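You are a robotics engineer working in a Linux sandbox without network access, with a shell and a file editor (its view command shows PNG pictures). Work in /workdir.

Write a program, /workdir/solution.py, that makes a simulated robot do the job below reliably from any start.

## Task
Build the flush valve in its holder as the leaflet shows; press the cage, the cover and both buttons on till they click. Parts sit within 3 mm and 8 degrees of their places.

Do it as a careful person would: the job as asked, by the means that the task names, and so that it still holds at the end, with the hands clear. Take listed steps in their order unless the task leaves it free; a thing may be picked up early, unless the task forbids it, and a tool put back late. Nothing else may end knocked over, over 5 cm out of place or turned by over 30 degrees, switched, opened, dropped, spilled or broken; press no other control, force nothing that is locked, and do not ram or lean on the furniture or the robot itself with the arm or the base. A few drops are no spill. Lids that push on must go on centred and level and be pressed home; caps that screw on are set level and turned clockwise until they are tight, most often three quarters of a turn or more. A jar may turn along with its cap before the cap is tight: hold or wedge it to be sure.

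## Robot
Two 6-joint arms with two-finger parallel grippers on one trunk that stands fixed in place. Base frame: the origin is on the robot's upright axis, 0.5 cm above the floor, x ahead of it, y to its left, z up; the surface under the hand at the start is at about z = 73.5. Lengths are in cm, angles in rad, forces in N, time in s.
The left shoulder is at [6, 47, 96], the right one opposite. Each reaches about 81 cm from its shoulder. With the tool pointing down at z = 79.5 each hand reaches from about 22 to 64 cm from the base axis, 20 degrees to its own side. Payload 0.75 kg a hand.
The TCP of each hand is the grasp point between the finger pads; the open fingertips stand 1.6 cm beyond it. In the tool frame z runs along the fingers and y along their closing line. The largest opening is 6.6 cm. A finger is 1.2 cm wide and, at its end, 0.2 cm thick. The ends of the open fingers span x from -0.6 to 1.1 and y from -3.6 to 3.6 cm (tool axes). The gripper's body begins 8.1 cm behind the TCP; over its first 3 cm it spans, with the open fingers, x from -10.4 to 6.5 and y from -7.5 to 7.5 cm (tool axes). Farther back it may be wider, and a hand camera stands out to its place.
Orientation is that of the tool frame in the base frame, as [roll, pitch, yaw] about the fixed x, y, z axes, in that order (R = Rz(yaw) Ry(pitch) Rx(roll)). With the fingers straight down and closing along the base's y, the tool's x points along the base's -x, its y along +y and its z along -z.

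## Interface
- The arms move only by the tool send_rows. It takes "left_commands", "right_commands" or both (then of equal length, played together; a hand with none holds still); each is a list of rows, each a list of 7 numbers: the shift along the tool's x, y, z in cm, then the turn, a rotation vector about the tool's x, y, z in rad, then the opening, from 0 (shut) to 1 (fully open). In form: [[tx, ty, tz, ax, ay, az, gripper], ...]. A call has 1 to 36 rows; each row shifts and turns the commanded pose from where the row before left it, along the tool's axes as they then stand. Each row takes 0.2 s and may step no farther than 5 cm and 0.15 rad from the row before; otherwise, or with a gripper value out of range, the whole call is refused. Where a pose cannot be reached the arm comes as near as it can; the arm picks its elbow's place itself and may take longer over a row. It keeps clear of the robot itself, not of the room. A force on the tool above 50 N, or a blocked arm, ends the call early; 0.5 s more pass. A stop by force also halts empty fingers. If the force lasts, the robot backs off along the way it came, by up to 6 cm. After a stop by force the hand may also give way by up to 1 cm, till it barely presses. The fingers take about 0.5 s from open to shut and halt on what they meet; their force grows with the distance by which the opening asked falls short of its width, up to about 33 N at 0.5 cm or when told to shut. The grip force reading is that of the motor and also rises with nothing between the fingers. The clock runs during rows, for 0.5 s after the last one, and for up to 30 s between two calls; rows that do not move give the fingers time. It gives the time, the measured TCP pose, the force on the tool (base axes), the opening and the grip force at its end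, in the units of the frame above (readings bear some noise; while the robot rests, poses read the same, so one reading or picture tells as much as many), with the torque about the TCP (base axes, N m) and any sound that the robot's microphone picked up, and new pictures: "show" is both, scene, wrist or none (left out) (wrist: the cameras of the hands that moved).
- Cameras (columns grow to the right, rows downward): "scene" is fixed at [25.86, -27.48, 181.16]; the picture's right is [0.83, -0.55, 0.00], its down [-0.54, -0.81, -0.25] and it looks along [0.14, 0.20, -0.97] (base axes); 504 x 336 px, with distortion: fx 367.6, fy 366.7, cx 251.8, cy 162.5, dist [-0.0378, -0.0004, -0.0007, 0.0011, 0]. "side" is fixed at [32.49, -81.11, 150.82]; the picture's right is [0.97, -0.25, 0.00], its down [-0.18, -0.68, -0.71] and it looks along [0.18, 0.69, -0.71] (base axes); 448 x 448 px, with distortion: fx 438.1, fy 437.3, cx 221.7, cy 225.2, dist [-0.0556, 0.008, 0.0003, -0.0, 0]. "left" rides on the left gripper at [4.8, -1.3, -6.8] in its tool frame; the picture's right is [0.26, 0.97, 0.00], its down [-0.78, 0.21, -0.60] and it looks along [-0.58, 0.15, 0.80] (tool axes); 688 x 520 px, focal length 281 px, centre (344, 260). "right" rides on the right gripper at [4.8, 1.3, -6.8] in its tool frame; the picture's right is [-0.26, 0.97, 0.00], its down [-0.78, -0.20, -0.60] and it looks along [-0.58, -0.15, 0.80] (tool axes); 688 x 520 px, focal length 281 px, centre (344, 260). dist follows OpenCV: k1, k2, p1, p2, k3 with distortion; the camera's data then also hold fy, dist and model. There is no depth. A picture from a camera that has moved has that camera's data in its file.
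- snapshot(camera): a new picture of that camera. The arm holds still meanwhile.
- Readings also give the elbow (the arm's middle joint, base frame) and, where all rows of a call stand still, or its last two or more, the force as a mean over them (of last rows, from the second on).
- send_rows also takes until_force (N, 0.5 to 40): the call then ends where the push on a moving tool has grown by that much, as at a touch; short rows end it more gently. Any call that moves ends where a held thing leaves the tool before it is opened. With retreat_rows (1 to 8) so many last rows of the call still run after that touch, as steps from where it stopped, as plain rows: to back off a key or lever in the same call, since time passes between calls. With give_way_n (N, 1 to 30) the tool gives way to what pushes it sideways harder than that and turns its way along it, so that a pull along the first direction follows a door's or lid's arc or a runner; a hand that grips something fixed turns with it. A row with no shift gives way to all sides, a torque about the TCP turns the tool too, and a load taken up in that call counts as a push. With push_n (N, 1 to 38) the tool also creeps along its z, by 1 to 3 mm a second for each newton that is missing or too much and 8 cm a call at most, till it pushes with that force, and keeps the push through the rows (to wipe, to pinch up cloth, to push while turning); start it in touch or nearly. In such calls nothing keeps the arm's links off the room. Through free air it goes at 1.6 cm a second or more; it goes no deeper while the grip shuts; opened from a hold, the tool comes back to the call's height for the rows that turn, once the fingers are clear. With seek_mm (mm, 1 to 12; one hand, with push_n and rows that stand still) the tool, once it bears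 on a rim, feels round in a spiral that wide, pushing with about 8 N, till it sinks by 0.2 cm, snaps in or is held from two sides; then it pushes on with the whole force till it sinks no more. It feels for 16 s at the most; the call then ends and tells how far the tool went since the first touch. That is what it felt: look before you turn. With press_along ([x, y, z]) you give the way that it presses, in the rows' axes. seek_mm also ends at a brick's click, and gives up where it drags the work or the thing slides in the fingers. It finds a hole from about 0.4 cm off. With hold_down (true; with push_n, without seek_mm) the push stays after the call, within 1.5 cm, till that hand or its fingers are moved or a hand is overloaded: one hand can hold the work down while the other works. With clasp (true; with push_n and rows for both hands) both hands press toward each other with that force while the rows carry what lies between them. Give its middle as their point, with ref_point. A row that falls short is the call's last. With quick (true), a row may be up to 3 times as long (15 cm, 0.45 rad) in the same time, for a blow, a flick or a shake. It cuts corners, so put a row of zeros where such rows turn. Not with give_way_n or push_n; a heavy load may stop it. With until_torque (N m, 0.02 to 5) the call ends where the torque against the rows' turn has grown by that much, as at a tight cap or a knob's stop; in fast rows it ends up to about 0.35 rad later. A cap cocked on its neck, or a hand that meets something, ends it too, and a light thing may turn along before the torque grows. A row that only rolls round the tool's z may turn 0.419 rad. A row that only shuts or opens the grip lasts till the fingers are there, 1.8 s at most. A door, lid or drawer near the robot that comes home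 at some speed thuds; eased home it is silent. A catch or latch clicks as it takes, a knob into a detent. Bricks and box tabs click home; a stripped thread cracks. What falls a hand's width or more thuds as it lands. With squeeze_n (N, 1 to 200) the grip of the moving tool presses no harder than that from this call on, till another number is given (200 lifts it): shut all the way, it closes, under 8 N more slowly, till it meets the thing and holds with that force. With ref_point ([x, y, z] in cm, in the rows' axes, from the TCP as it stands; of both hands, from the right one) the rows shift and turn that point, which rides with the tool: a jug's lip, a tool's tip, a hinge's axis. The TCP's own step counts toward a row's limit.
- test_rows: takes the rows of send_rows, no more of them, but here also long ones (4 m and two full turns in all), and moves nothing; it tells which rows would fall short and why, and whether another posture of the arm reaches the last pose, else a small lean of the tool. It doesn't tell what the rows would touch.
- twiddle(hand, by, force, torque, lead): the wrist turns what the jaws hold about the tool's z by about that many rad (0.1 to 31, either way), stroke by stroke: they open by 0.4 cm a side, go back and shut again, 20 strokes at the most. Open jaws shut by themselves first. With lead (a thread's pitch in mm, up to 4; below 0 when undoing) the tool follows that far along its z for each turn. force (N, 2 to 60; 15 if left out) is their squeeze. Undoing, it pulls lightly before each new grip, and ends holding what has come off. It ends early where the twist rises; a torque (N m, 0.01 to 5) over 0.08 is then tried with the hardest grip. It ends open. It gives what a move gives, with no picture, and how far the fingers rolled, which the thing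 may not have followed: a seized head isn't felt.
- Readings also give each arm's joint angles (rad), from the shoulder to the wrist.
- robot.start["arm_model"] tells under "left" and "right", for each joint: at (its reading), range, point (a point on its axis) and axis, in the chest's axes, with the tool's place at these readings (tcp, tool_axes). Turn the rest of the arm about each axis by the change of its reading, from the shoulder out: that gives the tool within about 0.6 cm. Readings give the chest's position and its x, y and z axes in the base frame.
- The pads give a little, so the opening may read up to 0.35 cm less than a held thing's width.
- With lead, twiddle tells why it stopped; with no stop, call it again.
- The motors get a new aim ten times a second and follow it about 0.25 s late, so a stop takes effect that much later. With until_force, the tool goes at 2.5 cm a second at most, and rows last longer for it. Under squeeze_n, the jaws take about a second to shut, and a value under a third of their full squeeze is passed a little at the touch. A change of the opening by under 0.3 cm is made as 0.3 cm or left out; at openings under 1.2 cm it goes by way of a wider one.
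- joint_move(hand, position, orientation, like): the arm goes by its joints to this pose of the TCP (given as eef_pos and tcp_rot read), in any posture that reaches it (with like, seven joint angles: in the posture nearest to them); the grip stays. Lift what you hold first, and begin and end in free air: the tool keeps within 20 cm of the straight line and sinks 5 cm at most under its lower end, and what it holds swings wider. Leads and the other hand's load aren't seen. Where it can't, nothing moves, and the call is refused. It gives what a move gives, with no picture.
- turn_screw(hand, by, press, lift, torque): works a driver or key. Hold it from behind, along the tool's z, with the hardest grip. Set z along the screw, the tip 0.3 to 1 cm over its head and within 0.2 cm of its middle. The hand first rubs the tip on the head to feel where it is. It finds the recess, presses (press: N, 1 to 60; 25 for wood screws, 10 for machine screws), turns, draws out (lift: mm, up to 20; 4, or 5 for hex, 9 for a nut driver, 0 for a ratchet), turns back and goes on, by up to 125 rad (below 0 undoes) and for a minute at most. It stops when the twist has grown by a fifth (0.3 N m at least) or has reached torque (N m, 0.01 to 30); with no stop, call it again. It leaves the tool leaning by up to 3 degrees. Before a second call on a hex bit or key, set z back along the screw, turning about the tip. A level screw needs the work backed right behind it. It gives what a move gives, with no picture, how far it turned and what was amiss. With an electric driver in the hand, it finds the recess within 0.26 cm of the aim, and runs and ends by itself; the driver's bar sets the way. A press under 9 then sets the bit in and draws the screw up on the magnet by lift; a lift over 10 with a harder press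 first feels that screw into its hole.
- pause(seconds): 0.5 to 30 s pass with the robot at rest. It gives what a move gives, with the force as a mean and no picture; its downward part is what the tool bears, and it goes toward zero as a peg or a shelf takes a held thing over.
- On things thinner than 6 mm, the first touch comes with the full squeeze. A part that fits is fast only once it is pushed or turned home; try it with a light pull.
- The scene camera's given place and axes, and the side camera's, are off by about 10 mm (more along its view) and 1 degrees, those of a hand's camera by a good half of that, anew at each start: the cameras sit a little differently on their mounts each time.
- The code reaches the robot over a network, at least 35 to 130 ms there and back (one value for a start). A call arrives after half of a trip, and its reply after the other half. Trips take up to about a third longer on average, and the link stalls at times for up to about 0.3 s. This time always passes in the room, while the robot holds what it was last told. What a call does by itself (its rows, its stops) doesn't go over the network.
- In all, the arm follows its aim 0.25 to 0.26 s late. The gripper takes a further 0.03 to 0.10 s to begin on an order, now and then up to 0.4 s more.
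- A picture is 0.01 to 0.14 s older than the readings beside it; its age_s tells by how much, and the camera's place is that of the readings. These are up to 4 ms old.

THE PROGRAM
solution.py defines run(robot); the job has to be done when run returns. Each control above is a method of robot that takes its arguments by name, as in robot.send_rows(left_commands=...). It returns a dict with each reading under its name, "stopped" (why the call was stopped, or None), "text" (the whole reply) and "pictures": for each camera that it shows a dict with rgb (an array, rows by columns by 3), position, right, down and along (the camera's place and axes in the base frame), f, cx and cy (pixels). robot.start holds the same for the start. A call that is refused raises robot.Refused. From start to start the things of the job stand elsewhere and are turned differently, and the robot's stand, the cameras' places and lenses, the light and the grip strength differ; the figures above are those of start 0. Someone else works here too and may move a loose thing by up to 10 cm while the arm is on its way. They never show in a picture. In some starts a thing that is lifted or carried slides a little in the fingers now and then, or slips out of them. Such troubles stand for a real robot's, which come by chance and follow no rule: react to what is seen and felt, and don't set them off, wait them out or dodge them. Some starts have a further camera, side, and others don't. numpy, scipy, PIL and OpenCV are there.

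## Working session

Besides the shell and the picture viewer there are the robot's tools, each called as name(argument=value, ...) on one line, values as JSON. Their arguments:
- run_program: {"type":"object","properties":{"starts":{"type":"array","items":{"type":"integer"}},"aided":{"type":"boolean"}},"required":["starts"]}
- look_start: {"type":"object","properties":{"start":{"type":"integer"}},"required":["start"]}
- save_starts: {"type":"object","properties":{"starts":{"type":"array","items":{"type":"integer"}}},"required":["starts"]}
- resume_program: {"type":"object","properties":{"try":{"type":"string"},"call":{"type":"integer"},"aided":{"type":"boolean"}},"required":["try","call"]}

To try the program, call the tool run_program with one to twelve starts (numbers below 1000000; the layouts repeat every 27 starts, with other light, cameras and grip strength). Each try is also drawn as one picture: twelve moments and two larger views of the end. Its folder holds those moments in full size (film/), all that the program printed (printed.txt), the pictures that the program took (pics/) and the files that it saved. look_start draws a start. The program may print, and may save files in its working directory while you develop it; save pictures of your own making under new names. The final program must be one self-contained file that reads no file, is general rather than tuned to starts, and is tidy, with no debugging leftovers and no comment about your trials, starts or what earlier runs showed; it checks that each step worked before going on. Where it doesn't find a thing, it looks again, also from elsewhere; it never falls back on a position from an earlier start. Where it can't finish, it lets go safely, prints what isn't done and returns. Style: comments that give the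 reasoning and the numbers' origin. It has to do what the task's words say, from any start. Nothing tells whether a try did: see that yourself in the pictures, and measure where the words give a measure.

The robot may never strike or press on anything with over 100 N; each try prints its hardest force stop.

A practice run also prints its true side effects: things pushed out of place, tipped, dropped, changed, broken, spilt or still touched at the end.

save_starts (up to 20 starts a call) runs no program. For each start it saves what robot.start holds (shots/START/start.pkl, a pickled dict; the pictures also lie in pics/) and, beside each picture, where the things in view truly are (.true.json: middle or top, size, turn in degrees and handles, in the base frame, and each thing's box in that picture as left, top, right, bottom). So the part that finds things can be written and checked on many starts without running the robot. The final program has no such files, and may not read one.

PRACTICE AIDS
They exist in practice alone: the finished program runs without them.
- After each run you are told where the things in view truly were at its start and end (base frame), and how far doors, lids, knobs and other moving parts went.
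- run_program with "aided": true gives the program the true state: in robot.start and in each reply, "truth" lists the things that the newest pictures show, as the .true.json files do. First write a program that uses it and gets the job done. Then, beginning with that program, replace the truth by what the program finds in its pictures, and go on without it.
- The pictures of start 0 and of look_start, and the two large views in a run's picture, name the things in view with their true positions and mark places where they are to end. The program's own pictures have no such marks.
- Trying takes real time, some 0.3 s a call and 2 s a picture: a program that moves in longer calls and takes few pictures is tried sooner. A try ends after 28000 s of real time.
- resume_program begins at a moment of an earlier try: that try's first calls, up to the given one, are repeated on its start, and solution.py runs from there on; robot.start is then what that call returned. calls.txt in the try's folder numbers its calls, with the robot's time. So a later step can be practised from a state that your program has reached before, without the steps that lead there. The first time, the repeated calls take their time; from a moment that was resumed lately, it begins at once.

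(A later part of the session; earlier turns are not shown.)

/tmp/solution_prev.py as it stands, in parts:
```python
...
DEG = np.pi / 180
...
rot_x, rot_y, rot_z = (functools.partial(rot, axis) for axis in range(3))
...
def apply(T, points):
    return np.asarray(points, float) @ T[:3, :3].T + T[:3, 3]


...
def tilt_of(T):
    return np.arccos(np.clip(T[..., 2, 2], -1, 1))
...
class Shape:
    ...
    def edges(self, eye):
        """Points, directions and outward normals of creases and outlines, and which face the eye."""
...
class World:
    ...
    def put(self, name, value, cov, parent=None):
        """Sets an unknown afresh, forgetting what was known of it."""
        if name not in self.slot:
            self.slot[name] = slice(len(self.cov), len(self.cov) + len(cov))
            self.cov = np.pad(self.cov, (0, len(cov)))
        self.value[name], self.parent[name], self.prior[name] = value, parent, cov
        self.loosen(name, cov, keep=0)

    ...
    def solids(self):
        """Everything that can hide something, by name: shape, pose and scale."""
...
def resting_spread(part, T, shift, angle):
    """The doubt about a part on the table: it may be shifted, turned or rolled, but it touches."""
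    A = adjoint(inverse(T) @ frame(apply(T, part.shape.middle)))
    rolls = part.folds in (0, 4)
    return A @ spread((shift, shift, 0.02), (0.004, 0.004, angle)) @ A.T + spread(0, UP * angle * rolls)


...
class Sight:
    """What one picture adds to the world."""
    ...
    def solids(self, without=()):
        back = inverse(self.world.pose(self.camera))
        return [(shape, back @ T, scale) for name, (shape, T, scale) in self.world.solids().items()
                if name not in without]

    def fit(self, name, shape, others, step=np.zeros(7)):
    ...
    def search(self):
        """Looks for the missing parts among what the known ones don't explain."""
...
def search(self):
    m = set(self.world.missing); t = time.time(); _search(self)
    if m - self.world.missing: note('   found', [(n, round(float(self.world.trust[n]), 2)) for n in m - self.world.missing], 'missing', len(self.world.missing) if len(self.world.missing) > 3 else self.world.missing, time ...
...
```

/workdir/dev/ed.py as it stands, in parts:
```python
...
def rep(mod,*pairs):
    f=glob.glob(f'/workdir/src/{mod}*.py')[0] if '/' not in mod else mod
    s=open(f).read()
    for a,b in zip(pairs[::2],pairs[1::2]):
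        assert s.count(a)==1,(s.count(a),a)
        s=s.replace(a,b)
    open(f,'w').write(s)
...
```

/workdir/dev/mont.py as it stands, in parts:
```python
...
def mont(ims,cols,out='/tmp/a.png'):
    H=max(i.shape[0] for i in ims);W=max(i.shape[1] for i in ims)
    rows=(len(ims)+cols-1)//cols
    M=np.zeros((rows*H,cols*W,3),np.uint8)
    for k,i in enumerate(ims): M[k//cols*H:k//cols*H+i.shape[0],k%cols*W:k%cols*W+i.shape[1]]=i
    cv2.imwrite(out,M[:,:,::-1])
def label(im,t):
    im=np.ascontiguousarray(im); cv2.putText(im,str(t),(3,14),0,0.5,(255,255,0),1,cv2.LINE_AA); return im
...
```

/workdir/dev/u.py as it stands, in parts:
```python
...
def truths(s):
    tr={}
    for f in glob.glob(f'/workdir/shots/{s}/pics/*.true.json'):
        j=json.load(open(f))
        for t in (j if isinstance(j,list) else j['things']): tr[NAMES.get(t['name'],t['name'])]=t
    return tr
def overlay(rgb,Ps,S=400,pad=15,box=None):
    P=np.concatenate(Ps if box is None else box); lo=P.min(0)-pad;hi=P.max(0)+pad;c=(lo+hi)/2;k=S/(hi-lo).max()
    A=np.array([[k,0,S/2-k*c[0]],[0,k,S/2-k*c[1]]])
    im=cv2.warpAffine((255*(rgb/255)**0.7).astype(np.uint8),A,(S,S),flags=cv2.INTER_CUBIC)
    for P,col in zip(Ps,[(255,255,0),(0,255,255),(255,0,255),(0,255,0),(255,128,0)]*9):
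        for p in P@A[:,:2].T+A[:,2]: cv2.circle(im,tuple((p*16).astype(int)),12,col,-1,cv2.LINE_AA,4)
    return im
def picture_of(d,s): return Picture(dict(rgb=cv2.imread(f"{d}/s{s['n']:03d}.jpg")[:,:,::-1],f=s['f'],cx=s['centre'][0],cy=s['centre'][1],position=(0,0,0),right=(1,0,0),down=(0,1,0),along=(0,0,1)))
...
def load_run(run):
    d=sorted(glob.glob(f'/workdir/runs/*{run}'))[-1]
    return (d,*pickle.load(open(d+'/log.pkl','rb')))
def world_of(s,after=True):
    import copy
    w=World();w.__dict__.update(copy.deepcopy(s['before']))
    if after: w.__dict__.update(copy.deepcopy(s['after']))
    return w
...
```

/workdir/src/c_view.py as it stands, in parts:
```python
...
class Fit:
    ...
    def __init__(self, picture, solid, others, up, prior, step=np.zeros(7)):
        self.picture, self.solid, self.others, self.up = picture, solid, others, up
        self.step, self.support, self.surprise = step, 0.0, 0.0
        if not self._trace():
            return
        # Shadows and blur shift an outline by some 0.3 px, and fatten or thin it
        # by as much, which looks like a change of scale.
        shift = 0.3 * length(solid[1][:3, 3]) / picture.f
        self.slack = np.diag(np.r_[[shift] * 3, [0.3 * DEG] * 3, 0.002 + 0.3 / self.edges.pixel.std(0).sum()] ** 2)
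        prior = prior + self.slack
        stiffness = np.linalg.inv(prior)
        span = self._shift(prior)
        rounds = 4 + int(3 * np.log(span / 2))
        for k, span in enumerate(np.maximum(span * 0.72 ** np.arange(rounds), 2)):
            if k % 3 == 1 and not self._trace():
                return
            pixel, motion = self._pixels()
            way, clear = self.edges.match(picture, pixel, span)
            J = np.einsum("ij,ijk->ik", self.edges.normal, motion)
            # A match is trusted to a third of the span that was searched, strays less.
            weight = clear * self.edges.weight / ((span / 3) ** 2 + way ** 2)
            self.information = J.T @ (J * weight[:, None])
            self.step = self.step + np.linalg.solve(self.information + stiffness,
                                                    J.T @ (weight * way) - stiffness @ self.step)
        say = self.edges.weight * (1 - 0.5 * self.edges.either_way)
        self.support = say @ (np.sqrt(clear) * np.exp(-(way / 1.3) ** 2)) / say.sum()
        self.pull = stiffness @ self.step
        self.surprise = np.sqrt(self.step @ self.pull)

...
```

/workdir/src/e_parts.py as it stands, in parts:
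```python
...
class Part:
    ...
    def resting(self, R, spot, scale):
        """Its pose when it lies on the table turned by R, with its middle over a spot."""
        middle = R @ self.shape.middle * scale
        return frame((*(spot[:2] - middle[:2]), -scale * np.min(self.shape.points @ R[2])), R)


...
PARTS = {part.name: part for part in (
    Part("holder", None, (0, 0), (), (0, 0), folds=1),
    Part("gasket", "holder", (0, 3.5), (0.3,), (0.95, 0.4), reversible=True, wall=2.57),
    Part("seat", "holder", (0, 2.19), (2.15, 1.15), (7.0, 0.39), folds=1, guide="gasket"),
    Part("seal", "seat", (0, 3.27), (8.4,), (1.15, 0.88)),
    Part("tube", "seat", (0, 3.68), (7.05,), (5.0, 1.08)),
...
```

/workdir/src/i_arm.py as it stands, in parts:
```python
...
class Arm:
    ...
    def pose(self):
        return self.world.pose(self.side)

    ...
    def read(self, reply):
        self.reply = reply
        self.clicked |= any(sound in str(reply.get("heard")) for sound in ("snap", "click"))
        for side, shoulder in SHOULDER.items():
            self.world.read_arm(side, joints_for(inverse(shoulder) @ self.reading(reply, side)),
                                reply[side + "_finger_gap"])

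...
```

```bash
cd /workdir && cat src/l_job.py dev/debug_tail.py dev/build.py; ls dev runs
```

```text
from k_fit import *  #DEV


# ---------------------------------------------------------------------------
# The job: fetch, fit, check; after a setback, look afresh and go on.
# ---------------------------------------------------------------------------
class Lost(Exception):
    """The job can't go on."""


class Job:
    def __init__(self, robot):
        self.robot, self.world = robot, World()
        self.planner = Planner(self.world)
        self.arms = {}
        for side in SHOULDER:
            self.arms[side] = Arm(robot, self.planner, self.arms, side)
        self.scout = Scout(self.world, self.planner, self.arms)
        self.clicked, self.fitted = set(), set()
        self.penalties = collections.defaultdict(lambda: np.zeros((len(SHOULDER), *TILTS.shape)))

    def sits_right(self, part):
        """The task allows 3 mm and 8 degrees; a little of that is kept for the measurement."""
        if self.world.parent[part.name] != part.carrier or part.clicks and part.name not in self.clicked:
            return False
        error = misfit(self.world, part)
        return length(error[:3]) < 0.27 and length(error[3:]) < 7 * DEG

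    def shun(self, part, move):
        """Makes a grip that failed, and those like it, dearer for the next plan."""
        unlike = np.hypot(wrap(AZIMUTHS - AZIMUTHS[move.grip]) / 2, wrap(TILTS - TILTS[move.grip])) / (12 * DEG)
        self.penalties[part.name][list(SHOULDER).index(move.side)] += np.exp(-unlike ** 2)

    def approach(self, part):
        """Plans a grip and brings the open hand before the part, until a close look agrees with the plan."""
        world, planner = self.world, self.planner
        for _ in range(6):
            if not self.scout.find({part.name}):
                raise Lost("it is nowhere to be seen")
            move = planner.next_move(part, place_of(world, part), self.penalties[part.name])
            if move is None:
                raise Setback("no grip reaches it")
            arm, before = self.arms[move.side], world.pose(part.name)
            arm.opening = planner.opening(part.half_widths[move.grip]) / WIDEST
            arm.move_to(backed_off(before @ planner.grips(part)[move.grip], 1.2))
            sight = arm.look(search=True)
            if world.loose(part.name):
                sight.confirm(part)
            change = offset(before, part.turned_like(world.pose(part.name), before))
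            if part.name not in world.missing and length(change * (1, 1, 1, 5, 5, 5)) < 1.2:
                return arm, move
            note("moved", part.name in world.missing, change)  #DEV
        raise Setback("it doesn't show clearly")

    def pick(self, arm, part, grip):
        world = self.world
        hold, width = self.planner.grips(part)[grip], 2 * part.half_widths[grip] * world.scale
        start = world.pose(part.name)

        def target():
            return part.turned_like(world.pose(part.name), start) @ hold

        arm.slide(backed_off(target(), 0.45), 1.5)
        arm.settle(backed_off(target(), 0.4), within=0.2)
        arm.slide(target(), 0.6)
        arm.look()
        if part.name in world.missing or length(offset(arm.pose, target())[:3]) > 1:
            arm.slide(backed_off(arm.pose), 1.2)
            raise Setback("it isn't between the fingers")
        arm.settle(target(), within=0.12)
        # Rubber is held lightly; 200 lifts the limit.
        arm.set_gap(0, squeeze_n=10 if part.wall else 200)
        note("gap", arm.gap, "expected", width, arm.reply[arm.side + "_gripper_force"])  #DEV
        if abs(arm.gap - width + 0.1) > 0.4:
            arm.set_gap(width + 1.8)
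            arm.slide(backed_off(arm.pose), 1.2)
            world.missing.add(part.name)
            raise Setback("the fingers missed it")
        # Closing has brought it to the middle between the pads, and square to them.
        held = inverse(arm.pose) @ target() @ inverse(hold)
        point = apply(held @ hold, PAD)
        across = held[:3, :3] @ hold[:3, 1] if part.boxy else unit((0, 1, 0) - held[1, 2] * held[:3, 2])
        held = frame((0, -point[1], 0)) @ about(point, swing(across, (0, 1, 0))) @ held
        world.put(part.name, held, np.zeros((6, 6)), arm.side)
        arm.clicked = part.name in self.clicked

    def set_down(self, arm, part, T):
        """Puts a held part on the table at the pose T."""
        world = self.world
        arm.move_to(raised(T, 4) @ inverse(world.value[part.name]))
        arm.check_hold(0.1, 2 * DEG)
        tool = part.turned_like(T, world.pose(part.name)) @ inverse(world.value[part.name])
        arm.slide(raised(tool, 0.7))
        arm.settle(raised(tool, 0.5), within=0.2)
        arm.slide(raised(tool, -0.1), 0.3, push=1)
        arm.let_go(None)
        world.put(part.name, T, resting_spread(part, T, 0.4, 6 * DEG))

    def spot_on_valve(self, arm, part, heights):
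        """Looks for a part that was let go at these heights over its place; else it is missing."""
        world = self.world
        T = inverse(world.pose(part.carrier)) @ part.turned_like(place_of(world, part), world.pose(part.name))
        doubt = spread((0.08, 0.08, 0.2), (1.5 * DEG, 1.5 * DEG, 3 * DEG))
        world.put(part.name, T @ frame(heights[0] * UP), doubt, part.carrier)
        jostle(world)
        sights = [a.look() for a in (arm.other, arm)]
        if not any(part.name in sight.seen or sight.choose(part.name, T @ frame(np.outer(heights, UP)), doubt)
                   for sight in sights):
            world.hand_over(part.name, None)
            world.missing.add(part.name)
        note("placed", [part.name in s.seen for s in sights], misfit(world, part) / np.repeat([.1, DEG], 3))  #DEV

    def advance(self, part):
        """Takes a part once, and fits it or sets it down for a better grip."""
        world = self.world
        arm, move = self.approach(part)
        error = misfit(world, part)
        threaded = length(error[:2]) < 1.5 and not world.loose(part.name)
        try:
            self.pick(arm, part, move.grip)
        except Setback:
            self.shun(part, move)
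            raise
        if not threaded:
            arm.slide(raised(arm.pose, 3.5))
        arm.check_hold(0.12, 3 * DEG)
        if not move.final:
            return self.set_down(arm, part, move.end)
        try:
            Fitting(arm, part).run(move.end, threaded)
        finally:
            if arm.clicked:
                self.clicked.add(part.name)
        height = misfit(world, part)[2]
        arm.let_go(part.carrier)
        self.spot_on_valve(arm, part, (height, 0))

    def recover(self, part):
        """Empties both hands: what is over its place stays there, anything else goes back on the table."""
        world = self.world
        for arm in self.arms.values():
            if arm.held:
                error = misfit(world, part)
                threaded = length(error[:2]) < 1.5 and error[2] < part.entries[0] * world.scale - 0.3
                if arm.gap > 0.3 and not threaded:
                    arm.slide(raised(arm.pose, 2))
                    return self.set_down(arm, part, self.planner.refuge(arm.side, part))
                arm.let_go(None)
                if length(error[:2]) < 1.5:
                    self.spot_on_valve(arm, part, np.arange(0, max(error[2], 0) + 0.3, 0.5))
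                else:
                    world.missing.add(part.name)

    def complete(self, part):
        """Works on one part until it sits right; tells whether it does."""
        for _ in range(9):
            try:
                self.recover(part)
                if self.sits_right(part):
                    return True
                self.advance(part)
            except Lost as reason:
                print(f"{part.name}: {reason}")
                return False
            except Exception as setback:    # Whatever the trouble, a fresh look is the way on.
                print(f"{part.name}: {setback}")
                if not isinstance(setback, Setback): note(traceback.format_exc())  #DEV
                note("SETBACK", part.name, setback)  #DEV
        return self.sits_right(part)

    def build(self):
        """Gives the parts that aren't fitted."""
        steps = list(PARTS.values())[1:]
        self.scout.survey(self.robot.start)
        self.scout.find(set(PARTS))
        while steps and "holder" not in self.world.missing:
            note("==", steps[0].name)  #DEV
            if not self.complete(steps[0]):
                with contextlib.suppress(Setback):
                    self.recover(steps[0])
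                break
            steps.pop(0)
        for arm in self.arms.values():
            arm.park()
        return steps


def run(robot):
    left = Job(robot).build()
    print("Not fitted: " + ", ".join(part.name for part in left) if left else "The valve is built.")


# ======================= development only =======================
import pickle, time, traceback, os, sys
np.set_printoptions(precision=2, suppress=True, linewidth=220)
LOG = []
STATE = dict(calls=0, t=0.0, pics=0, truth={})
T0 = time.time()
def note(*a):
    LOG.append(" ".join((f"{STATE['calls']} " + ' '.join(str(np.round(x, 1)) if isinstance(x, np.ndarray) else f'{x:.2f}' if isinstance(x, (float, np.floating)) else str(x) for x in a)).replace("[ ", "[").split()))
class Spy:
    def __init__(s, robot): s.robot = robot; s.start = robot.start; s.Refused = robot.Refused
    def __getattr__(s, k):
        def f(**kw):
            STATE['calls'] += 1
            r = getattr(s.robot, k)(**kw)
            STATE['t'] = r.get('time_s', STATE['t'])
            for t in r.get('truth', []): STATE['truth'][t['name']] = t
            extra = {n: v for n, v in r.items() if v and not n.startswith(('left', 'right', 'chest')) and n not in ('text', 'time_s', 'truth', 'pictures', 'taken', 'stops so far')}
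            if extra: note('   !!', extra)
            CALLS.append((STATE['calls'], k, kw, {n: v for n, v in r.items() if n not in ('pictures',)}))
            return r
        return f
CALLS = []
SIGHTS = []
def _snap(w): return {k: (v.copy() if hasattr(v, 'copy') else v) for k, v in w.__dict__.items()}
_review, _search = Sight.review, Sight.search
def review(self, *a, **k):
    before = _snap(self.world)
    out = _review(self, *a, **k)
    n = len(SIGHTS)
    cv2.imwrite(f's{n:03d}.jpg', self.picture.rgb[:, :, ::-1], [cv2.IMWRITE_JPEG_QUALITY, 97, cv2.IMWRITE_JPEG_SAMPLING_FACTOR, cv2.IMWRITE_JPEG_SAMPLING_FACTOR_444])
    after = _snap(self.world); after.pop('cov')
    SIGHTS.append(dict(n=n, call=STATE['calls'], camera=self.camera, f=self.picture.f, centre=self.picture.centre, before=before, after=after, truth=dict(STATE['truth']),
                       pix={k: f._pixels()[0].astype(np.float32) for k, f in self.fits.items() if f.support}, sup={k: (f.support, f.surprise, f.amount) for k, f in self.fits.items() if f.support}))
    note(f'   #{n}', self.camera[0], len(self.seen), ' '.join(f"{k}:{f.support:.2f}/{f.surprise:.1f}" for k, f in self.fits.items() if f.support and f.amount > 30 and (f.merit < .4 or f.surprise > 4.5 or self.world.parent[k] in SHOULDER)))
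    return out
def search(self):
    m = set(self.world.missing); t = time.time(); _search(self)
    if m - self.world.missing: note('   found', [(n, round(float(self.world.trust[n]), 2)) for n in m - self.world.missing], 'missing', len(self.world.missing) if len(self.world.missing) > 3 else self.world.missing, time.time() - t)
Sight.review, Sight.search = review, search
_run = run
def run(robot):
    try:
        _run(Spy(robot))
    except Exception:
        note(traceback.format_exc()); print(traceback.format_exc()[-600:])
    note('sim', STATE['t'], 'real', time.time() - T0, 'pictures', len(SIGHTS))
    print(LOG[-1])
    open('log.txt', 'w').write('\n'.join(LOG) + '\n')
    pickle.dump((SIGHTS, CALLS), open('log.pkl', 'wb'))
import glob,sys,re
final='final' in sys.argv
out=[]
for f in sorted(glob.glob('/workdir/src/*.py')):
    L=[l for l in open(f).read().split('\n') if not (l.endswith('#DEV') and (final or l.startswith('from ')))]
    out.append('\n'.join(L).strip('\n'))
s='\n\n\n'.join(out)+'\n'
if not final: s+=open('/workdir/dev/debug_tail.py').read()
for a in sys.argv[1:]:
    if a.endswith('.py'): s+=open(a).read()
open('/workdir/solution.py','w').write(s);compile(s,'solution.py','exec');print(len(s.split('\n')),'lines')
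dev:
ba.py
ba1.py
ba2.py
ba3.pkl
ba3.py
bafit.py
build.py
cal.py
debug_tail.py
ed.py
ends.py
fing.py
gaps.py
kin0.pkl
kin1.pkl
kin1.py
kin2.py
kin3.py
kin4.pkl
kin7.pkl
lg
mask.pkl
models.py
mont.py
py
refit.py
servo.py
stiff.py
sv.py
tcal.py
tplan.py
tr
trec.py
u.py
v1.py
x_base.py
x_cal.py
x_dither.py
x_probe.py

runs:
002_start9
003_start9
004_start10
005_start10
005_start2
006_start10
007_start10
008_start10
009_start0
009_start10
009_start5
010_start0
010_start1
010_start4
010_start7
011_start0
011_start10
011_start5
012_start0
013_start0
013_start10
014_start10
015_start0
015_start10
015_start2
015_start5
015_start6
016_start28
016_start3
016_start31
016_start34
016_start35
016_start38
016_start39
016_start40
016_start9
```

```bash
cd /workdir && cat dev/u.py dev/ed.py dev/py dev/tplan.py dev/sv.py; cat dev/lg dev/tr; sed -n 255,266p src/g_sight.py
```

```text
import sys; sys.path[:0]=['/workdir/dev','/workdir/src']
import json,os,time,glob,pickle
from mont import *
from h_plan import *
np.set_printoptions(precision=2,suppress=True,linewidth=170)
NAMES={'tank gasket':'gasket','valve seat':'seat','valve seal':'seal','lift tube':'tube','green float':'green float','blue float':'blue float','overflow pipe':'pipe','overflow funnel':'funnel','valve cage':'cage','top cover':'cover','big button':'big button','small button':'small button'}
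def tool(r,h): return frame(r[h+'_eef_pos'],Rotation.from_euler('xyz',r[h+'_tcp_rot']).as_matrix())
def feed(w,r):
    for h in SHOULDER: w.read_arm(h,joints_for(inverse(SHOULDER[h])@tool(r,h)),r[h+'_finger_gap'])
def fresh(r):
    w=World();feed(w,r)
    for h in SHOULDER: w.put(h+' camera',inverse(tool(r,h))@Picture(r['pictures'][h]).given,spread((.35,.35,.7),.4*DEG),h)
    return w
def truths(s):
    tr={}
    for f in glob.glob(f'/workdir/shots/{s}/pics/*.true.json'):
        j=json.load(open(f))
        for t in (j if isinstance(j,list) else j['things']): tr[NAMES.get(t['name'],t['name'])]=t
    return tr
def overlay(rgb,Ps,S=400,pad=15,box=None):
    P=np.concatenate(Ps if box is None else box); lo=P.min(0)-pad;hi=P.max(0)+pad;c=(lo+hi)/2;k=S/(hi-lo).max()
    A=np.array([[k,0,S/2-k*c[0]],[0,k,S/2-k*c[1]]])
    im=cv2.warpAffine((255*(rgb/255)**0.7).astype(np.uint8),A,(S,S),flags=cv2.INTER_CUBIC)
    for P,col in zip(Ps,[(255,255,0),(0,255,255),(255,0,255),(0,255,0),(255,128,0)]*9):
        for p in P@A[:,:2].T+A[:,2]: cv2.circle(im,tuple((p*16).astype(int)),12,col,-1,cv2.LINE_AA,4)
    return im
def picture_of(d,s): return Picture(dict(rgb=cv2.imread(f"{d}/s{s['n']:03d}.jpg")[:,:,::-1],f=s['f'],cx=s['centre'][0],cy=s['centre'][1],position=(0,0,0),right=(1,0,0),down=(0,1,0),along=(0,0,1)))
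def true_world(w,tr):
    tr={NAMES.get(k,k):t for k,t in tr.items()}
    k=(tr['pipe']['size'][2]+tr['seat']['size'][2]+tr['cage']['size'][2])/(12.08+11.67+9.06)
    z=np.mean([t['centre'][2]-t['size'][2]/2 for n,t in tr.items() if n in PARTS and n!='cage'])
    w.put('scale',np.array([k]),np.eye(1)*.002**2);w.put('robot',frame(-z*UP),spread((0,0,.02),0))
    for n,t in tr.items():
        if n in PARTS and n!='cage':
            T=PARTS[n].resting(rot_z(t['yaw']*DEG),np.array(t['centre']),k);w.put(n,T,resting_spread(PARTS[n],T,.03,.3*DEG));w.missing.discard(n)

def load_run(run):
    d=sorted(glob.glob(f'/workdir/runs/*{run}'))[-1]
    return (d,*pickle.load(open(d+'/log.pkl','rb')))
def world_of(s,after=True):
    import copy
    w=World();w.__dict__.update(copy.deepcopy(s['before']))
    if after: w.__dict__.update(copy.deepcopy(s['after']))
    return w
def planner_of(S,n=-1):
    w0=world_of(S[29]);pl=Planner(world_of(S[n]));pl.table=[w0.pose(k)[:2,3] for k in w0.things+list(SHOULDER)]
    return pl
import glob
def rep(mod,*pairs):
    f=glob.glob(f'/workdir/src/{mod}*.py')[0] if '/' not in mod else mod
    s=open(f).read()
    for a,b in zip(pairs[::2],pairs[1::2]):
        assert s.count(a)==1,(s.count(a),a)
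        s=s.replace(a,b)
    open(f,'w').write(s)
def between(mod,a,b,new):
    f=glob.glob(f'/workdir/src/{mod}*.py')[0];s=open(f).read()
    assert s.count(a)==1,(s.count(a),a)
    i=s.index(a);j=s.index(b,i+len(a)) if b else len(s)
    open(f,'w').write(s[:i]+new+s[j:])
#!/bin/bash
cd /workdir; PYTHONPATH=/workdir/dev:/workdir/src:$PYTHONPATH exec python3 "$@"
from u import *
import h_plan
out=[];h_plan.note=lambda *a: out.append(f"{a[2][0]}{a[4]}({a[8]:.1f}+{a[9]:.1f})")
for s in map(int,sys.argv[1:]):
    r=pickle.load(open(f'shots/{s}/start.pkl','rb'));tr=truths(s)
    f=f'/tmp/w{s}.pkl'
    if not os.path.exists(f):
        w=fresh(r)
        for h in SHOULDER:
            si=Sight(w,Picture(r['pictures'][h]),h);si.follow(h)
            for n in w.things: si.follow(n)
            si.search()
        pickle.dump(w,open(f,'wb'))
    w=pickle.load(open(f,'rb'));w.__dict__.setdefault('prior',{})
    for n in PARTS:
        if n=='holder':
            if n in w.missing: w.put(n,frame((46,2,0),rot_z(-np.pi/2)),np.eye(6))
        elif n=='cage':
            R=w.pose(n)[:3,:3] if n not in w.missing else rot_z(s*2.)@PARTS[n].rests[1]
            w.put(n,PARTS[n].resting(R,np.array(tr[n]['centre']),w.scale),np.eye(6))
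        else: w.put(n,PARTS[n].resting(rot_z(tr[n]['yaw']*DEG),np.array(tr[n]['centre']),w.scale),np.eye(6))
    pl=Planner(w);pl.table=[w.pose(n)[:2,3] for n in list(PARTS)+list(SHOULDER)];t=time.time();out.clear()
    for n,p in list(PARTS.items())[1:]:
        goal=w.pose(p.host)@frame(p.place*w.scale);out.append(n[:5])
        for k in range(4):
            m=pl.next_move(p,goal,0)
            if m is None: out.append('NONE');break
            if m[3]: break
            w.put(n,m[2],np.eye(6))
        w.put(n,inverse(w.pose('holder'))@goal,np.eye(6),'holder')
    print(s,'?'*('holder' in w.missing)+'c'*('cage' in w.missing),round(time.time()-t),' '.join(out))
# show sights of a run: sv.py RUN n1 n2 ... [-w whole picture] [name to zoom on]
from u import *
a=sys.argv[1:];d=sorted(glob.glob(f'/workdir/runs/*{a[0]}*'))[-1]
S,C=pickle.load(open(d+'/log.pkl','rb'));ims=[]
names=[x for x in a[1:] if x[0].isalpha()];size=[int(x[2:]) for x in a if x.startswith('-s')] or [380]
for n in [int(x) for x in a[1:] if x.isdigit()]:
    s=S[n];rgb=cv2.imread(f'{d}/s{n:03d}.jpg')[:,:,::-1].copy()
    Ps=[] if '-n' in a else list(s['pix'].values());box=[v for k,v in s['pix'].items() if any(k.startswith(x) for x in names)]
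    if box: im=overlay(rgb,Ps,size[0],25,box)
    else: im=overlay(rgb,Ps,500,0,[np.array([[0,0],[688,520]])])[61:439]
    ims.append(label(im,f"{n} {s['camera'][0]}"))
mont(ims,min(len(ims),1540//ims[0].shape[1]))
#!/bin/bash
# lg RUN FROM TO [exclude regex]
awk -v a=$2 -v b=$3 '$1>=a && $1<=b' $(ls -d /workdir/runs/*$1 | tail -1)/log.txt | grep -Ev "${4:-zzzz}" | cut -c1-${W:-150}
#!/usr/bin/env python3
# tr RUNGLOB PART : compact trace of a part's fitting
import sys,glob,re
for f in sorted(glob.glob(f'/workdir/runs/{sys.argv[1]}/log.txt')):
    on=False;o=[]
    for l in open(f):
        w=re.sub(r'[\[\],]',' ',l).split()
        if len(w)<2: continue
        if w[1]=='==': on=w[2].startswith(sys.argv[2]); o+=['@'+w[0]]*on
        if not on: continue
        if w[1]=='sink':
            lat=(float(w[3])**2+float(w[4])**2)**.5
            o.append(f"{float(w[5]):.0f}"+(f"p{w[2]}" if int(w[2])>2 else '')+(f"~{lat:.0f}" if lat>2 else ''))
        elif w[1]=='error': o.append(f"L({w[8]},{w[9]},{float(w[10]):.0f};{(float(w[11])**2+float(w[12])**2)**.5:.0f}°)")
        elif w[1]=='plan': o.append('plan:'+' '.join(w[-8:]).replace('tilt ','').replace('costs ','').replace('stops ','s'))
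        elif w[1] in('SETBACK','!!','placed','refit','moved','top','choose'): o.append(w[0]+':'+' '.join(w[1:])[:60])
    print(f.split('/')[-2][4:],' '.join(o))
                if score > 0.95 and (name in world.missing or score > world.trust[name] + 0.05):
                    self.enter(name, T, unseen)
                    world.trust[name] = score
                    world.missing.discard(name)
                    break
                spots = self.ground[1][blob]
                self.riddles.append(spots[length(spots - world.pose(self.camera)[:3, 3]).argmin()])
            else:
                return

    def enter(self, name, T, unseen):
        """Enters a new find. Its place came from this picture, so it says nothing about the camera's."""
```

```bash
cd /workdir && ls runs/016_start39 | head -20; ls shots | head -30; tail -30 runs/016_start39/log.txt
```

```text
calls.txt
film
film.png
log.pkl
log.txt
pics
printed.txt
s000.jpg
s001.jpg
s002.jpg
s003.jpg
s004.jpg
s005.jpg
s006.jpg
s007.jpg
s008.jpg
s009.jpg
s010.jpg
s011.jpg
s012.jpg
0
1
10
11
12
13
2
3
4
5
6
7
8
9
518 error [-0.3 -0.4 -0.3 -0.1 0.1 0.1] [-0.6 -0.3 -0.2 0.3 -0.4 -0.4]
521 #197 r 11
522 #198 l 5
522 placed [True, True] [-0.5 0. -1.3 -0. 1.2 1.9]
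522 == small button
522 plan small button right tilt 5 stops 1 costs 0.00 4.45
524 #199 r 1
524 confirm 0.70 0.63 0.25 180.00
525 settle 0 [-0.3 1.1 -3.9] [0.1 -0.1 -0.1] drift [0.1 -0.3 0.3 0. -0.3 0.2]
527 #200 r 1
527 settle 0 [1.1 0.4 0.9] [0.1 -0.3 0.1] drift [0.1 -0.3 0.2 0.1 -0.4 0.2]
528 gap 3.07 expected 3.14 33.10
530 #201 r 1 small button:0.72/1.5
530 in hand change [0.9 -0. -0.9 -0.9 -2.1 -0.6] 3.07
533 #202 r 9 small button:0.55/1.3
533 in hand change [0. -0.1 -0.9 -0.6 1.6 0.1] 3.07
534 settle 0 [0.5 1. -3.1] [0.2 -0.1 -0.1] drift [0. -0.2 -0. 0. -0.1 0.2]
537 plan small button left tilt 30 stops 0 costs 0.00 2.44
540 #203 l 1
540 confirm 0.66 0.69 0.18 90.00
540 moved False [-0.8 -0.1 0.7 0. 1.6 -0. ]
540 SETBACK small button no grip reaches it
540 SETBACK small button no grip reaches it
540 SETBACK small button no grip reaches it
540 SETBACK small button no grip reaches it
540 SETBACK small button no grip reaches it
540 SETBACK small button no grip reaches it
540 SETBACK small button no grip reaches it
540 SETBACK small button no grip reaches it
542 sim 755.10 real 1407.73 pictures 204
```

```bash
cd /workdir && tail -22 runs/016_start40/log.txt | head -14; grep -h "confirm" runs/01[56]*/log.txt; python3 dev/sv.py 016_start39 199 200 201 202 203 small -s300; cat > /tmp/t.py <<'E'
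from u import *
for s in range(14):
    tr=truths(s)
    print(s,*[f"{n[:5]}:{np.round(t['size'],1).tolist()}" for n,t in tr.items() if n in ('big button','small button','seal','funnel','cage','cover')])
print(tr['small button'])
E
dev/py /tmp/t.py
```

```text
639 sink 22 [-0.3 0.4 -1.1 0.1 0.1 -0.3] [5.1, 6.9, 20.1] 3.16
641 #241 r 1
642 #242 l 11 big button:0.77/1.1
642 error [-0.3 0.5 -0.9 0.2 -0. -0.5] [-1. 0.2 -0.7 0.1 2.2 -1.2]
645 #243 l 11
646 #244 r 3
646 placed [True, True] [0.1 -0.1 -0.1 -0.2 -0.3 -0.7]
646 == small button
646 plan small button left tilt 25 stops 0 costs 0.07 2.41
649 #245 l 1
649 confirm 0.59 0.67 0.57 90.00
649 moved False [-0.6 -0. 0.7 -0. 1.6 0. ]
649 SETBACK small button no grip reaches it
649 SETBACK small button no grip reaches it
541 confirm 0.62 0.66 0.20 90.00
543 confirm 0.54 0.77 89.54 0.00
545 confirm 0.58 0.59 0.31 90.00
590 confirm 0.81 0.78 0.22 90.00
393 confirm 0.51 0.44 0.71 90.00
408 confirm 0.82 0.67 0.14 180.00
437 confirm 0.62 0.58 0.59 90.00
460 confirm 0.74 0.70 0.07 90.00
447 confirm 0.78 0.69 0.17 180.00
481 confirm 0.64 0.62 0.15 90.00
404 confirm 0.72 0.61 0.27 180.00
423 confirm 0.79 0.67 0.13 180.00
480 confirm 0.74 0.74 0.75 90.00
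498 confirm 0.66 0.62 0.09 90.00
418 confirm 0.75 0.71 0.12 180.00
450 confirm 0.79 0.74 0.13 90.00
486 confirm 0.75 0.71 0.30 180.00
519 confirm 0.83 0.82 0.60 90.00
489 confirm 0.84 0.73 0.42 180.00
506 confirm 0.59 0.57 0.10 180.00
470 confirm 0.83 0.72 0.64 90.00
487 confirm 0.80 0.70 0.02 180.00
524 confirm 0.70 0.63 0.25 180.00
540 confirm 0.66 0.69 0.18 90.00
594 confirm 0.62 0.49 0.51 90.00
649 confirm 0.59 0.67 0.57 90.00
448 confirm 0.74 0.61 0.93 180.00
484 confirm 0.66 0.63 0.65 90.00
502 confirm 0.73 0.64 0.07 180.00
0 seal:[4.1, 4.1, 1.3] funne:[4.1, 4.1, 2.8] cage:[5.3, 5.3, 9.3] cover:[9.7, 5.5, 2.3] big b:[2.4, 3.4, 1.4] small:[1.5, 3.4, 1.4]
1 seal:[3.9, 3.9, 1.3] funne:[3.9, 3.9, 2.7] cage:[5.1, 5.1, 9.0] cover:[9.3, 5.3, 2.2] big b:[2.3, 3.3, 1.4] small:[1.5, 3.3, 1.4]
2 seal:[3.9, 3.9, 1.3] funne:[3.9, 3.9, 2.7] cage:[5.0, 5.0, 8.9] cover:[9.3, 5.2, 2.2] big b:[2.3, 3.3, 1.4] small:[1.4, 3.3, 1.4]
3 seal:[3.9, 3.9, 1.2] funne:[3.9, 3.9, 2.7] cage:[5.0, 5.0, 8.8] cover:[9.2, 5.2, 2.2] big b:[2.3, 3.3, 1.3] small:[1.4, 3.3, 1.3]
4 seal:[4.0, 4.0, 1.3] funne:[4.0, 4.0, 2.8] cage:[5.1, 5.1, 9.1] cover:[9.5, 5.3, 2.3] big b:[2.4, 3.4, 1.4] small:[1.5, 3.4, 1.4]
5 seal:[4.0, 4.0, 1.3] funne:[4.0, 4.0, 2.8] cage:[5.1, 5.1, 9.1] cover:[9.5, 5.3, 2.3] big b:[2.4, 3.4, 1.4] small:[1.5, 3.4, 1.4]
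6 seal:[3.9, 3.9, 1.2] funne:[3.9, 3.9, 2.7] cage:[5.0, 5.0, 8.8] cover:[9.1, 5.2, 2.2] big b:[2.3, 3.2, 1.3] small:[1.4, 3.2, 1.3]
7 seal:[4.1, 4.1, 1.3] funne:[4.1, 4.1, 2.8] cage:[5.2, 5.2, 9.2] cover:[9.6, 5.4, 2.3] big b:[2.4, 3.4, 1.4] small:[1.5, 3.4, 1.4]
8 seal:[3.8, 3.8, 1.2] funne:[3.8, 3.8, 2.6] cage:[4.8, 4.8, 8.6] cover:[8.9, 5.0, 2.1] big b:[2.2, 3.2, 1.3] small:[1.4, 3.2, 1.3]
9 seal:[3.9, 3.9, 1.3] funne:[3.9, 3.9, 2.7] cage:[5.1, 5.1, 8.9] cover:[9.3, 5.2, 2.2] big b:[2.3, 3.3, 1.4] small:[1.5, 3.3, 1.4]
10 seal:[4.1, 4.1, 1.3] funne:[4.1, 4.1, 2.9] cage:[5.3, 5.3, 9.4] cover:[9.8, 5.5, 2.4] big b:[2.5, 3.5, 1.4] small:[1.5, 3.5, 1.4]
11 seal:[3.9, 3.9, 1.3] funne:[3.9, 3.9, 2.7] cage:[5.0, 5.0, 8.9] cover:[9.3, 5.2, 2.2] big b:[2.3, 3.3, 1.4] small:[1.5, 3.3, 1.4]
12 seal:[3.8, 3.8, 1.2] funne:[3.8, 3.8, 2.6] cage:[4.8, 4.8, 8.5] cover:[8.9, 5.0, 2.1] big b:[2.2, 3.2, 1.3] small:[1.4, 3.2, 1.3]
13 seal:[3.9, 3.9, 1.2] funne:[3.9, 3.9, 2.7] cage:[5.0, 5.0, 8.8] cover:[9.2, 5.2, 2.2] big b:[2.3, 3.2, 1.3] small:[1.4, 3.2, 1.3]
{'name': 'small button', 'centre': [29.3, -4.6, 74.0], 'size': [1.4, 3.2, 1.3], 'yaw': -154.0, 'tilt': 0, 'foot_top_z': [73.4, 74.7], 'box': [111, 2, 159, 32]}
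```

View /tmp/a.png

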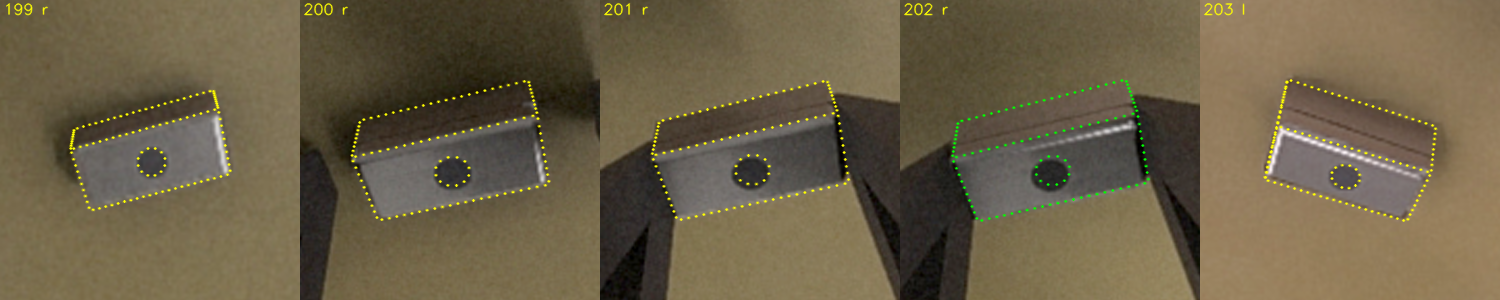

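```bash
cd /workdir && cp -r src bak/src_016 && cat > /tmp/e.py <<'E'
from ed import *
rep('c_','''        self.support = say @ (np.sqrt(clear) * np.exp(-(way / 1.3) ** 2)) / say.sum()
''','''        self.found = np.sqrt(clear) * np.exp(-(way / 1.3) ** 2)
        self.support = say @ self.found / say.sum()
''')
E
dev/py /tmp/e.py; cat > /tmp/t.py <<'E'
from u import *
import re
print({s:[(n,t['tilt']) for n,t in truths(s).items() if t.get('tilt')] for s in range(14)})
for d in sorted(glob.glob('runs/01[56]*')):
    L=open(d+'/log.txt').read().split('\n');S=None
    for i,l in enumerate(L):
        if l.split()[1:2]==['==']: name=l.split('== ')[1]
        if ' confirm ' in l:
            if S is None: S,C=pickle.load(open(d+'/log.pkl','rb'))
            n=int([re.search(r'#(\d+)',x) for x in L[:i] if ' #' in x][-1].group(1))
            w=world_of(S[n]);si=Sight(w,picture_of(d,S[n]),S[n]['camera'].split()[0]);part=PARTS[name]
            T=w.pose(name);level = T[:3, np.abs(T[2, :3]).argmin()];o=[]
            for rest, yaw in itertools.product(part.rests, np.arctan2(level[1], level[0]) + np.arange(4) * 90 * DEG):
                rival = part.resting(rot_z(yaw) @ rest, apply(T, part.shape.middle * w.scale), w.scale)
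                w.put("guess", rival, resting_spread(part, rival, 0.3, 8 * DEG))
                f=si.fit("guess", part.shape, si.solids({part.name} | w.missing))
                if f.support:
                    m=f.edges.local[:,2]>1.385;p=f.edges.local[:,2]<0
                    o.append((round(f.merit,2),round(tilt_of(rival)/DEG),round(f.found[m].mean(),2) if m.sum()>4 else None,round(f.found[p].mean(),2) if p.sum()>4 else None))
            o.sort(key=lambda x:-x[0]);print(d[5:],n,name[:3],' '.join('/'.join(str(y) for y in x if y is not None) for x in o[:7]))
E
dev/py /tmp/t.py
```

```text
{0: [('cage', 90)], 1: [('cage', 90)], 2: [('cage', 90), ('cover', 1)], 3: [('cage', 90)], 4: [('cage', 90)], 5: [('cage', 90)], 6: [('cage', 90)], 7: [('cage', 90)], 8: [('cage', 90)], 9: [('cage', 90)], 10: [('cage', 90)], 11: [('cage', 90)], 12: [('cage', 90)], 13: [('cage', 90)]}
015_start0 192 big 0.66/90/0.99 0.65/90/0.97 0.64/0/0.51 0.64/0/0.51 0.64/90/0.95 0.62/90/0.96 0.6/180/0.23
015_start0 193 big 0.75/0/0.84 0.75/0/0.84 0.61/90/0.47 0.58/180/0.37 0.58/180/0.37 0.55/90/0.81 0.55/90/0.33
015_start0 194 big 0.6/0/0.51 0.6/0/0.51 0.59/90/0.48 0.58/90/0.98 0.58/90/0.98 0.57/90/0.36 0.55/90
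015_start0 207 sma 0.82/0/0.76 0.82/0/0.76 0.78/90/0.47 0.73/90/0.47 0.69/180/0.3 0.69/180/0.3 0.45/90
015_start10 152 big 0.5/0/0.55 0.5/0/0.55 0.46/180/0.23 0.46/180/0.23 0.44/90/0.32 0.44/90/0.34 0.44/90/0.34
015_start10 156 big 0.83/0/0.95 0.83/0/0.95 0.66/180/0.22 0.66/180/0.22 0.55/0/0.38 0.55/0/0.38 0.53/90/0.45
015_start10 167 sma 0.64/0/0.41 0.64/0/0.41 0.58/90/0.49 0.55/90/0.46 0.55/180/0.42 0.55/180/0.42 0.41/90/0.46
015_start10 171 sma 0.76/0/0.72 0.76/0/0.72 0.7/90/0.6 0.66/90/0.51 0.64/180/0.28 0.64/180/0.28 0.41/0/0.42
015_start2 159 big 0.8/0/0.66 0.79/0/0.66 0.69/180/0.2 0.69/180/0.2 0.6/90/0.56 0.56/90/0.34 0.47/0/0.31
015_start2 170 sma 0.66/0/0.83 0.66/0/0.83 0.63/90/0.46 0.61/90/0.48 0.52/180/0.27 0.52/180/0.27 0.4/90
015_start5 152 big 0.73/0/0.85 0.73/0/0.85 0.61/180/0.22 0.61/180/0.22 0.53/90/0.45 0.5/0/0.33 0.5/0/0.33
015_start5 156 big 0.79/0/0.87 0.79/0/0.87 0.66/180/0.23 0.66/180/0.23 0.57/90/0.76 0.51/90/0.52 0.49/0/0.32
015_start5 171 sma 0.74/0/0.61 0.74/0/0.61 0.74/90/0.86 0.73/90/0.85 0.68/180/0.35 0.68/180/0.35 0.52/90/0.67
015_start5 175 sma 0.64/0/0.77 0.64/0/0.77 0.62/90/0.33 0.62/90/0.5 0.5/180/0.25 0.49/180/0.41 0.39/90/0.49
015_start6 158 big 0.78/0/0.63 0.78/0/0.63 0.71/180/0.23 0.71/180/0.23 0.54/90/0.95 0.53/90/0.94 0.53/90/0.96
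015_start6 169 sma 0.78/0/0.73 0.78/0/0.73 0.74/90/0.5 0.72/90/0.57 0.69/180/0.35 0.69/180/0.35 0.43/90/0.68
016_start28 182 big 0.76/0/0.53 0.76/0/0.53 0.71/180/0.3 0.71/180/0.3 0.53/90/0.46 0.52/0/0.34 0.52/0/0.34
016_start28 195 sma 0.84/0/0.77 0.84/0/0.77 0.81/90/0.49 0.79/90/0.6 0.73/180/0.28 0.73/180/0.28 0.54/90/0.85
016_start38 182 big 0.84/0/0.78 0.84/0/0.78 0.73/180/0.2 0.73/180/0.2 0.61/90/0.91 0.6/90/0.98 0.58/0/0.33
016_start38 186 big 0.62/0/0.51 0.62/0/0.51 0.57/180/0.22 0.57/180/0.22 0.5/90/0.79 0.49/90/0.76 0.45/90/0.35
016_start39 182 big 0.83/0/0.93 0.83/0/0.93 0.72/90/0.52 0.69/90/0.53 0.68/180/0.28 0.68/180/0.28 0.68/90/0.58
016_start39 186 big 0.8/0/0.7 0.8/0/0.7 0.7/180/0.21 0.7/180/0.21 0.5/90/0.67 0.5/90/0.67 0.46/180/0.18
016_start39 199 sma 0.72/0/0.83 0.72/0/0.83 0.63/180/0.4 0.63/180/0.4 0.59/90/0.28 0.58/90/0.41 0.49/90/0.32
016_start39 203 sma 0.68/0/0.83 0.68/0/0.83 0.68/90/0.44 0.66/90/0.51 0.5/180/0.25 0.5/180/0.25 0.43/90/0.53
016_start40 230 big 0.65/0/0.71 0.65/0/0.71 0.51/90/0.5 0.49/180/0.22 0.49/180/0.22 0.46/180/0.39 0.46/180/0.39
016_start40 245 sma 0.65/90/0.56 0.65/90/0.67 0.57/0/0.54 0.57/0/0.54 0.56/180/0.46 0.56/180/0.46 0.56/90/0.84
016_start9 178 big 0.71/0/0.7 0.71/0/0.7 0.61/180/0.22 0.61/180/0.22 0.52/90/0.61 0.49/180/0.35 0.49/180/0.35
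016_start9 191 sma 0.68/0/0.55 0.68/0/0.55 0.64/90/0.26 0.61/90/0.37 0.6/180/0.23 0.6/180/0.24 0.38/90
016_start9 195 sma 0.75/0/0.68 0.75/0/0.68 0.68/90/0.42 0.65/180/0.29 0.65/180/0.29 0.58/90/0.48 0.46/90
```

```bash
cd /workdir && cat > /tmp/t2.py <<'E'
from u import *
ims=[]
for run,n,name in [('015_start0',192,'big button'),('015_start0',194,'big button'),('015_start10',152,'big button'),('015_start10',167,'small button'),('016_start40',245,'small button'),('016_start38',186,'big button'),('016_start9',191,'small button'),('015_start5',171,'small button'),('016_start28',182,'big button'),('015_start6',158,'big button')]:
    d,S,C=load_run(run);s=S[n];rgb=cv2.imread(f'{d}/s{n:03d}.jpg')[:,:,::-1].copy()
    ims.append(label(overlay(rgb,[s['pix'][name]],300,15),f'{run} {n}'))
mont(ims,5)
E
dev/py /tmp/t2.py
```

```text
(no output)
```

View /tmp/a.png

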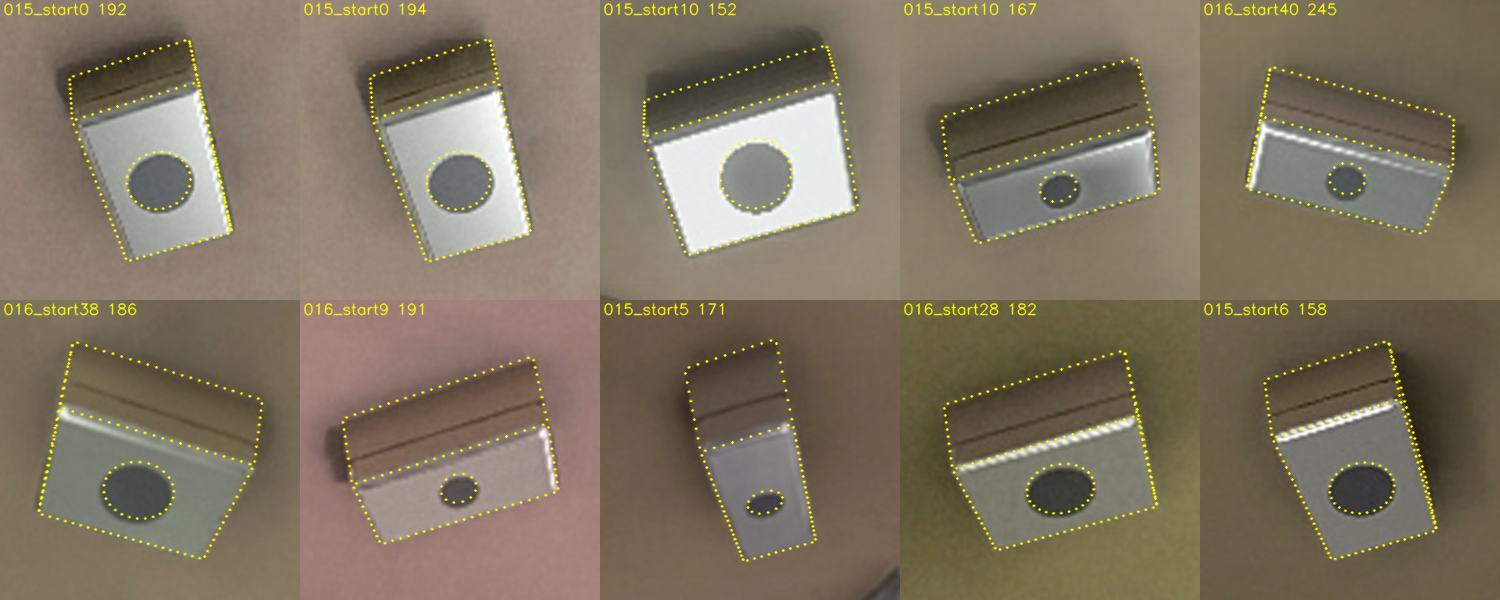

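```bash
cd /workdir && cat dev/refit.py
```

```text
# refit.py NAME RUN... : fits the decimal literals in a shape's source text (equal texts are tied)
from u import *
import ast,re,e_parts,copy
name=sys.argv[1];runs=[a for a in sys.argv[2:] if a[0].isdigit()]
src=open('/workdir/src/e_parts.py').read()
node=[n for n in ast.parse(src).body if isinstance(n,ast.Assign) and getattr(n.targets[0],'id','')=='SHAPES'][0].value
text=[ast.get_source_segment(src,v) for k,v in zip(node.keys,node.values) if k.value==name][0]
pat=r'(?<![=\d])\d+\.\d+';keys=list(dict.fromkeys(re.findall(pat,text)));x0=np.array([float(k) for k in keys]);x=x0.copy()
def fill(x,f=repr): return re.sub(pat,lambda m:f(float(x[keys.index(m[0])])),text)
def make(x): return eval('('+fill(x)+')',vars(e_parts))
V=[]
for run in runs:
  for d in sorted(glob.glob(f'/workdir/runs/{run}*')):
    S,C=pickle.load(open(d+'/log.pkl','rb'))
    for s in S:
        if name in s['sup'] and s['sup'][name][0]>.45 and s['sup'][name][2]>60:
            w=World();w.__dict__.update(s['before']);w.__dict__.update(s['after'])
            if length(w.seen_from(s['camera'],name)[0][:3,3])<27: V.append((d,s,w))
V=[V[i] for i in np.unique(np.linspace(0,len(V)-1,70).astype(int))];W=[]
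for d,s,w in V:
    si=Sight(w,picture_of(d,s),s['camera'][:-7]);T=w.seen_from(s['camera'],name)[0]
    W.append(dict(pic=si.picture,T=T,T0=T,others=si.solids((name,)),up=w.pose(s['camera'])[2,:3],s=w.scale,tag=f"{d[14:]} {s['n']}",held=w.parent[name] in SHOULDER))
for span in (4,3,3,2.5,2,2,2):
    sh=make(x);var=[]
    for k in range(len(x)):
        for e in(1e-7,-1e-7):
            v=make(x+e*np.eye(len(x))[k])
            if len(v.creases)==len(sh.creases) and len(v.walls)==len(sh.walls): break
        var.append((v,e))
    H=np.eye(len(x))/.02**2;g=H@(x0-x);back=[];res=[]
    for v in W:
        so=(sh,v['T'],v['s']);v['e']=e=Edges(v['pic'],so,[so]+v['others'],v['up']);way,w=e.match(v['pic'],e.pixel,span);res+=list(np.abs(way[w>.5]))
        w=w*e.weight/((span/3)**2+way**2)*.3;J=np.einsum('ij,ijk->ik',e.normal,pixel_motion(v['pic'],v['T'],e.local*v['s']));eye=inverse(v['T'])[:3,3]/v['s']
        P=np.array([np.sum(J[:,:3]*(u.edges(eye)[0][e.index]-e.local)*v['s']/eps,1) for u,eps in var]).T
        Q=np.linalg.inv(spread(.03,.5*DEG));A=np.linalg.inv(J.T@(J*w[:,None])+Q);B=J.T@(P*w[:,None]);b=J.T@(w*way)+Q@offset(v['T'],v['T0'])
        H+=P.T@(P*w[:,None])-B.T@A@B;g+=P.T@(w*way)-B.T@A@b;back.append((A,B,b))
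    dx=np.linalg.solve(H,g);x+=dx
    for v,(A,B,b) in zip(W,back): v['T']=v['T']@nudge(A@(b-B@dx))
    print(round(np.median(res),3),end=' ')
print(name,len(W),' '.join(f'{k}>{a:.2f}' for k,a in zip(keys,x) if abs(a-float(k))>.012))
if '-w' in sys.argv:
    s=open('/workdir/src/e_parts.py').read();open('/workdir/src/e_parts.py','w').write(s.replace(text,fill(x,lambda a:f'{a:.2f}')))
W.sort(key=lambda v:length(v['T'][:3,3])-9*v['held']);W=W[:24:3]
mont([label(overlay(v['pic'].rgb,[v['e'].pixel],380,12),v['tag']) for v in W],4,f'/tmp/f_{name[:4]}.png')
```

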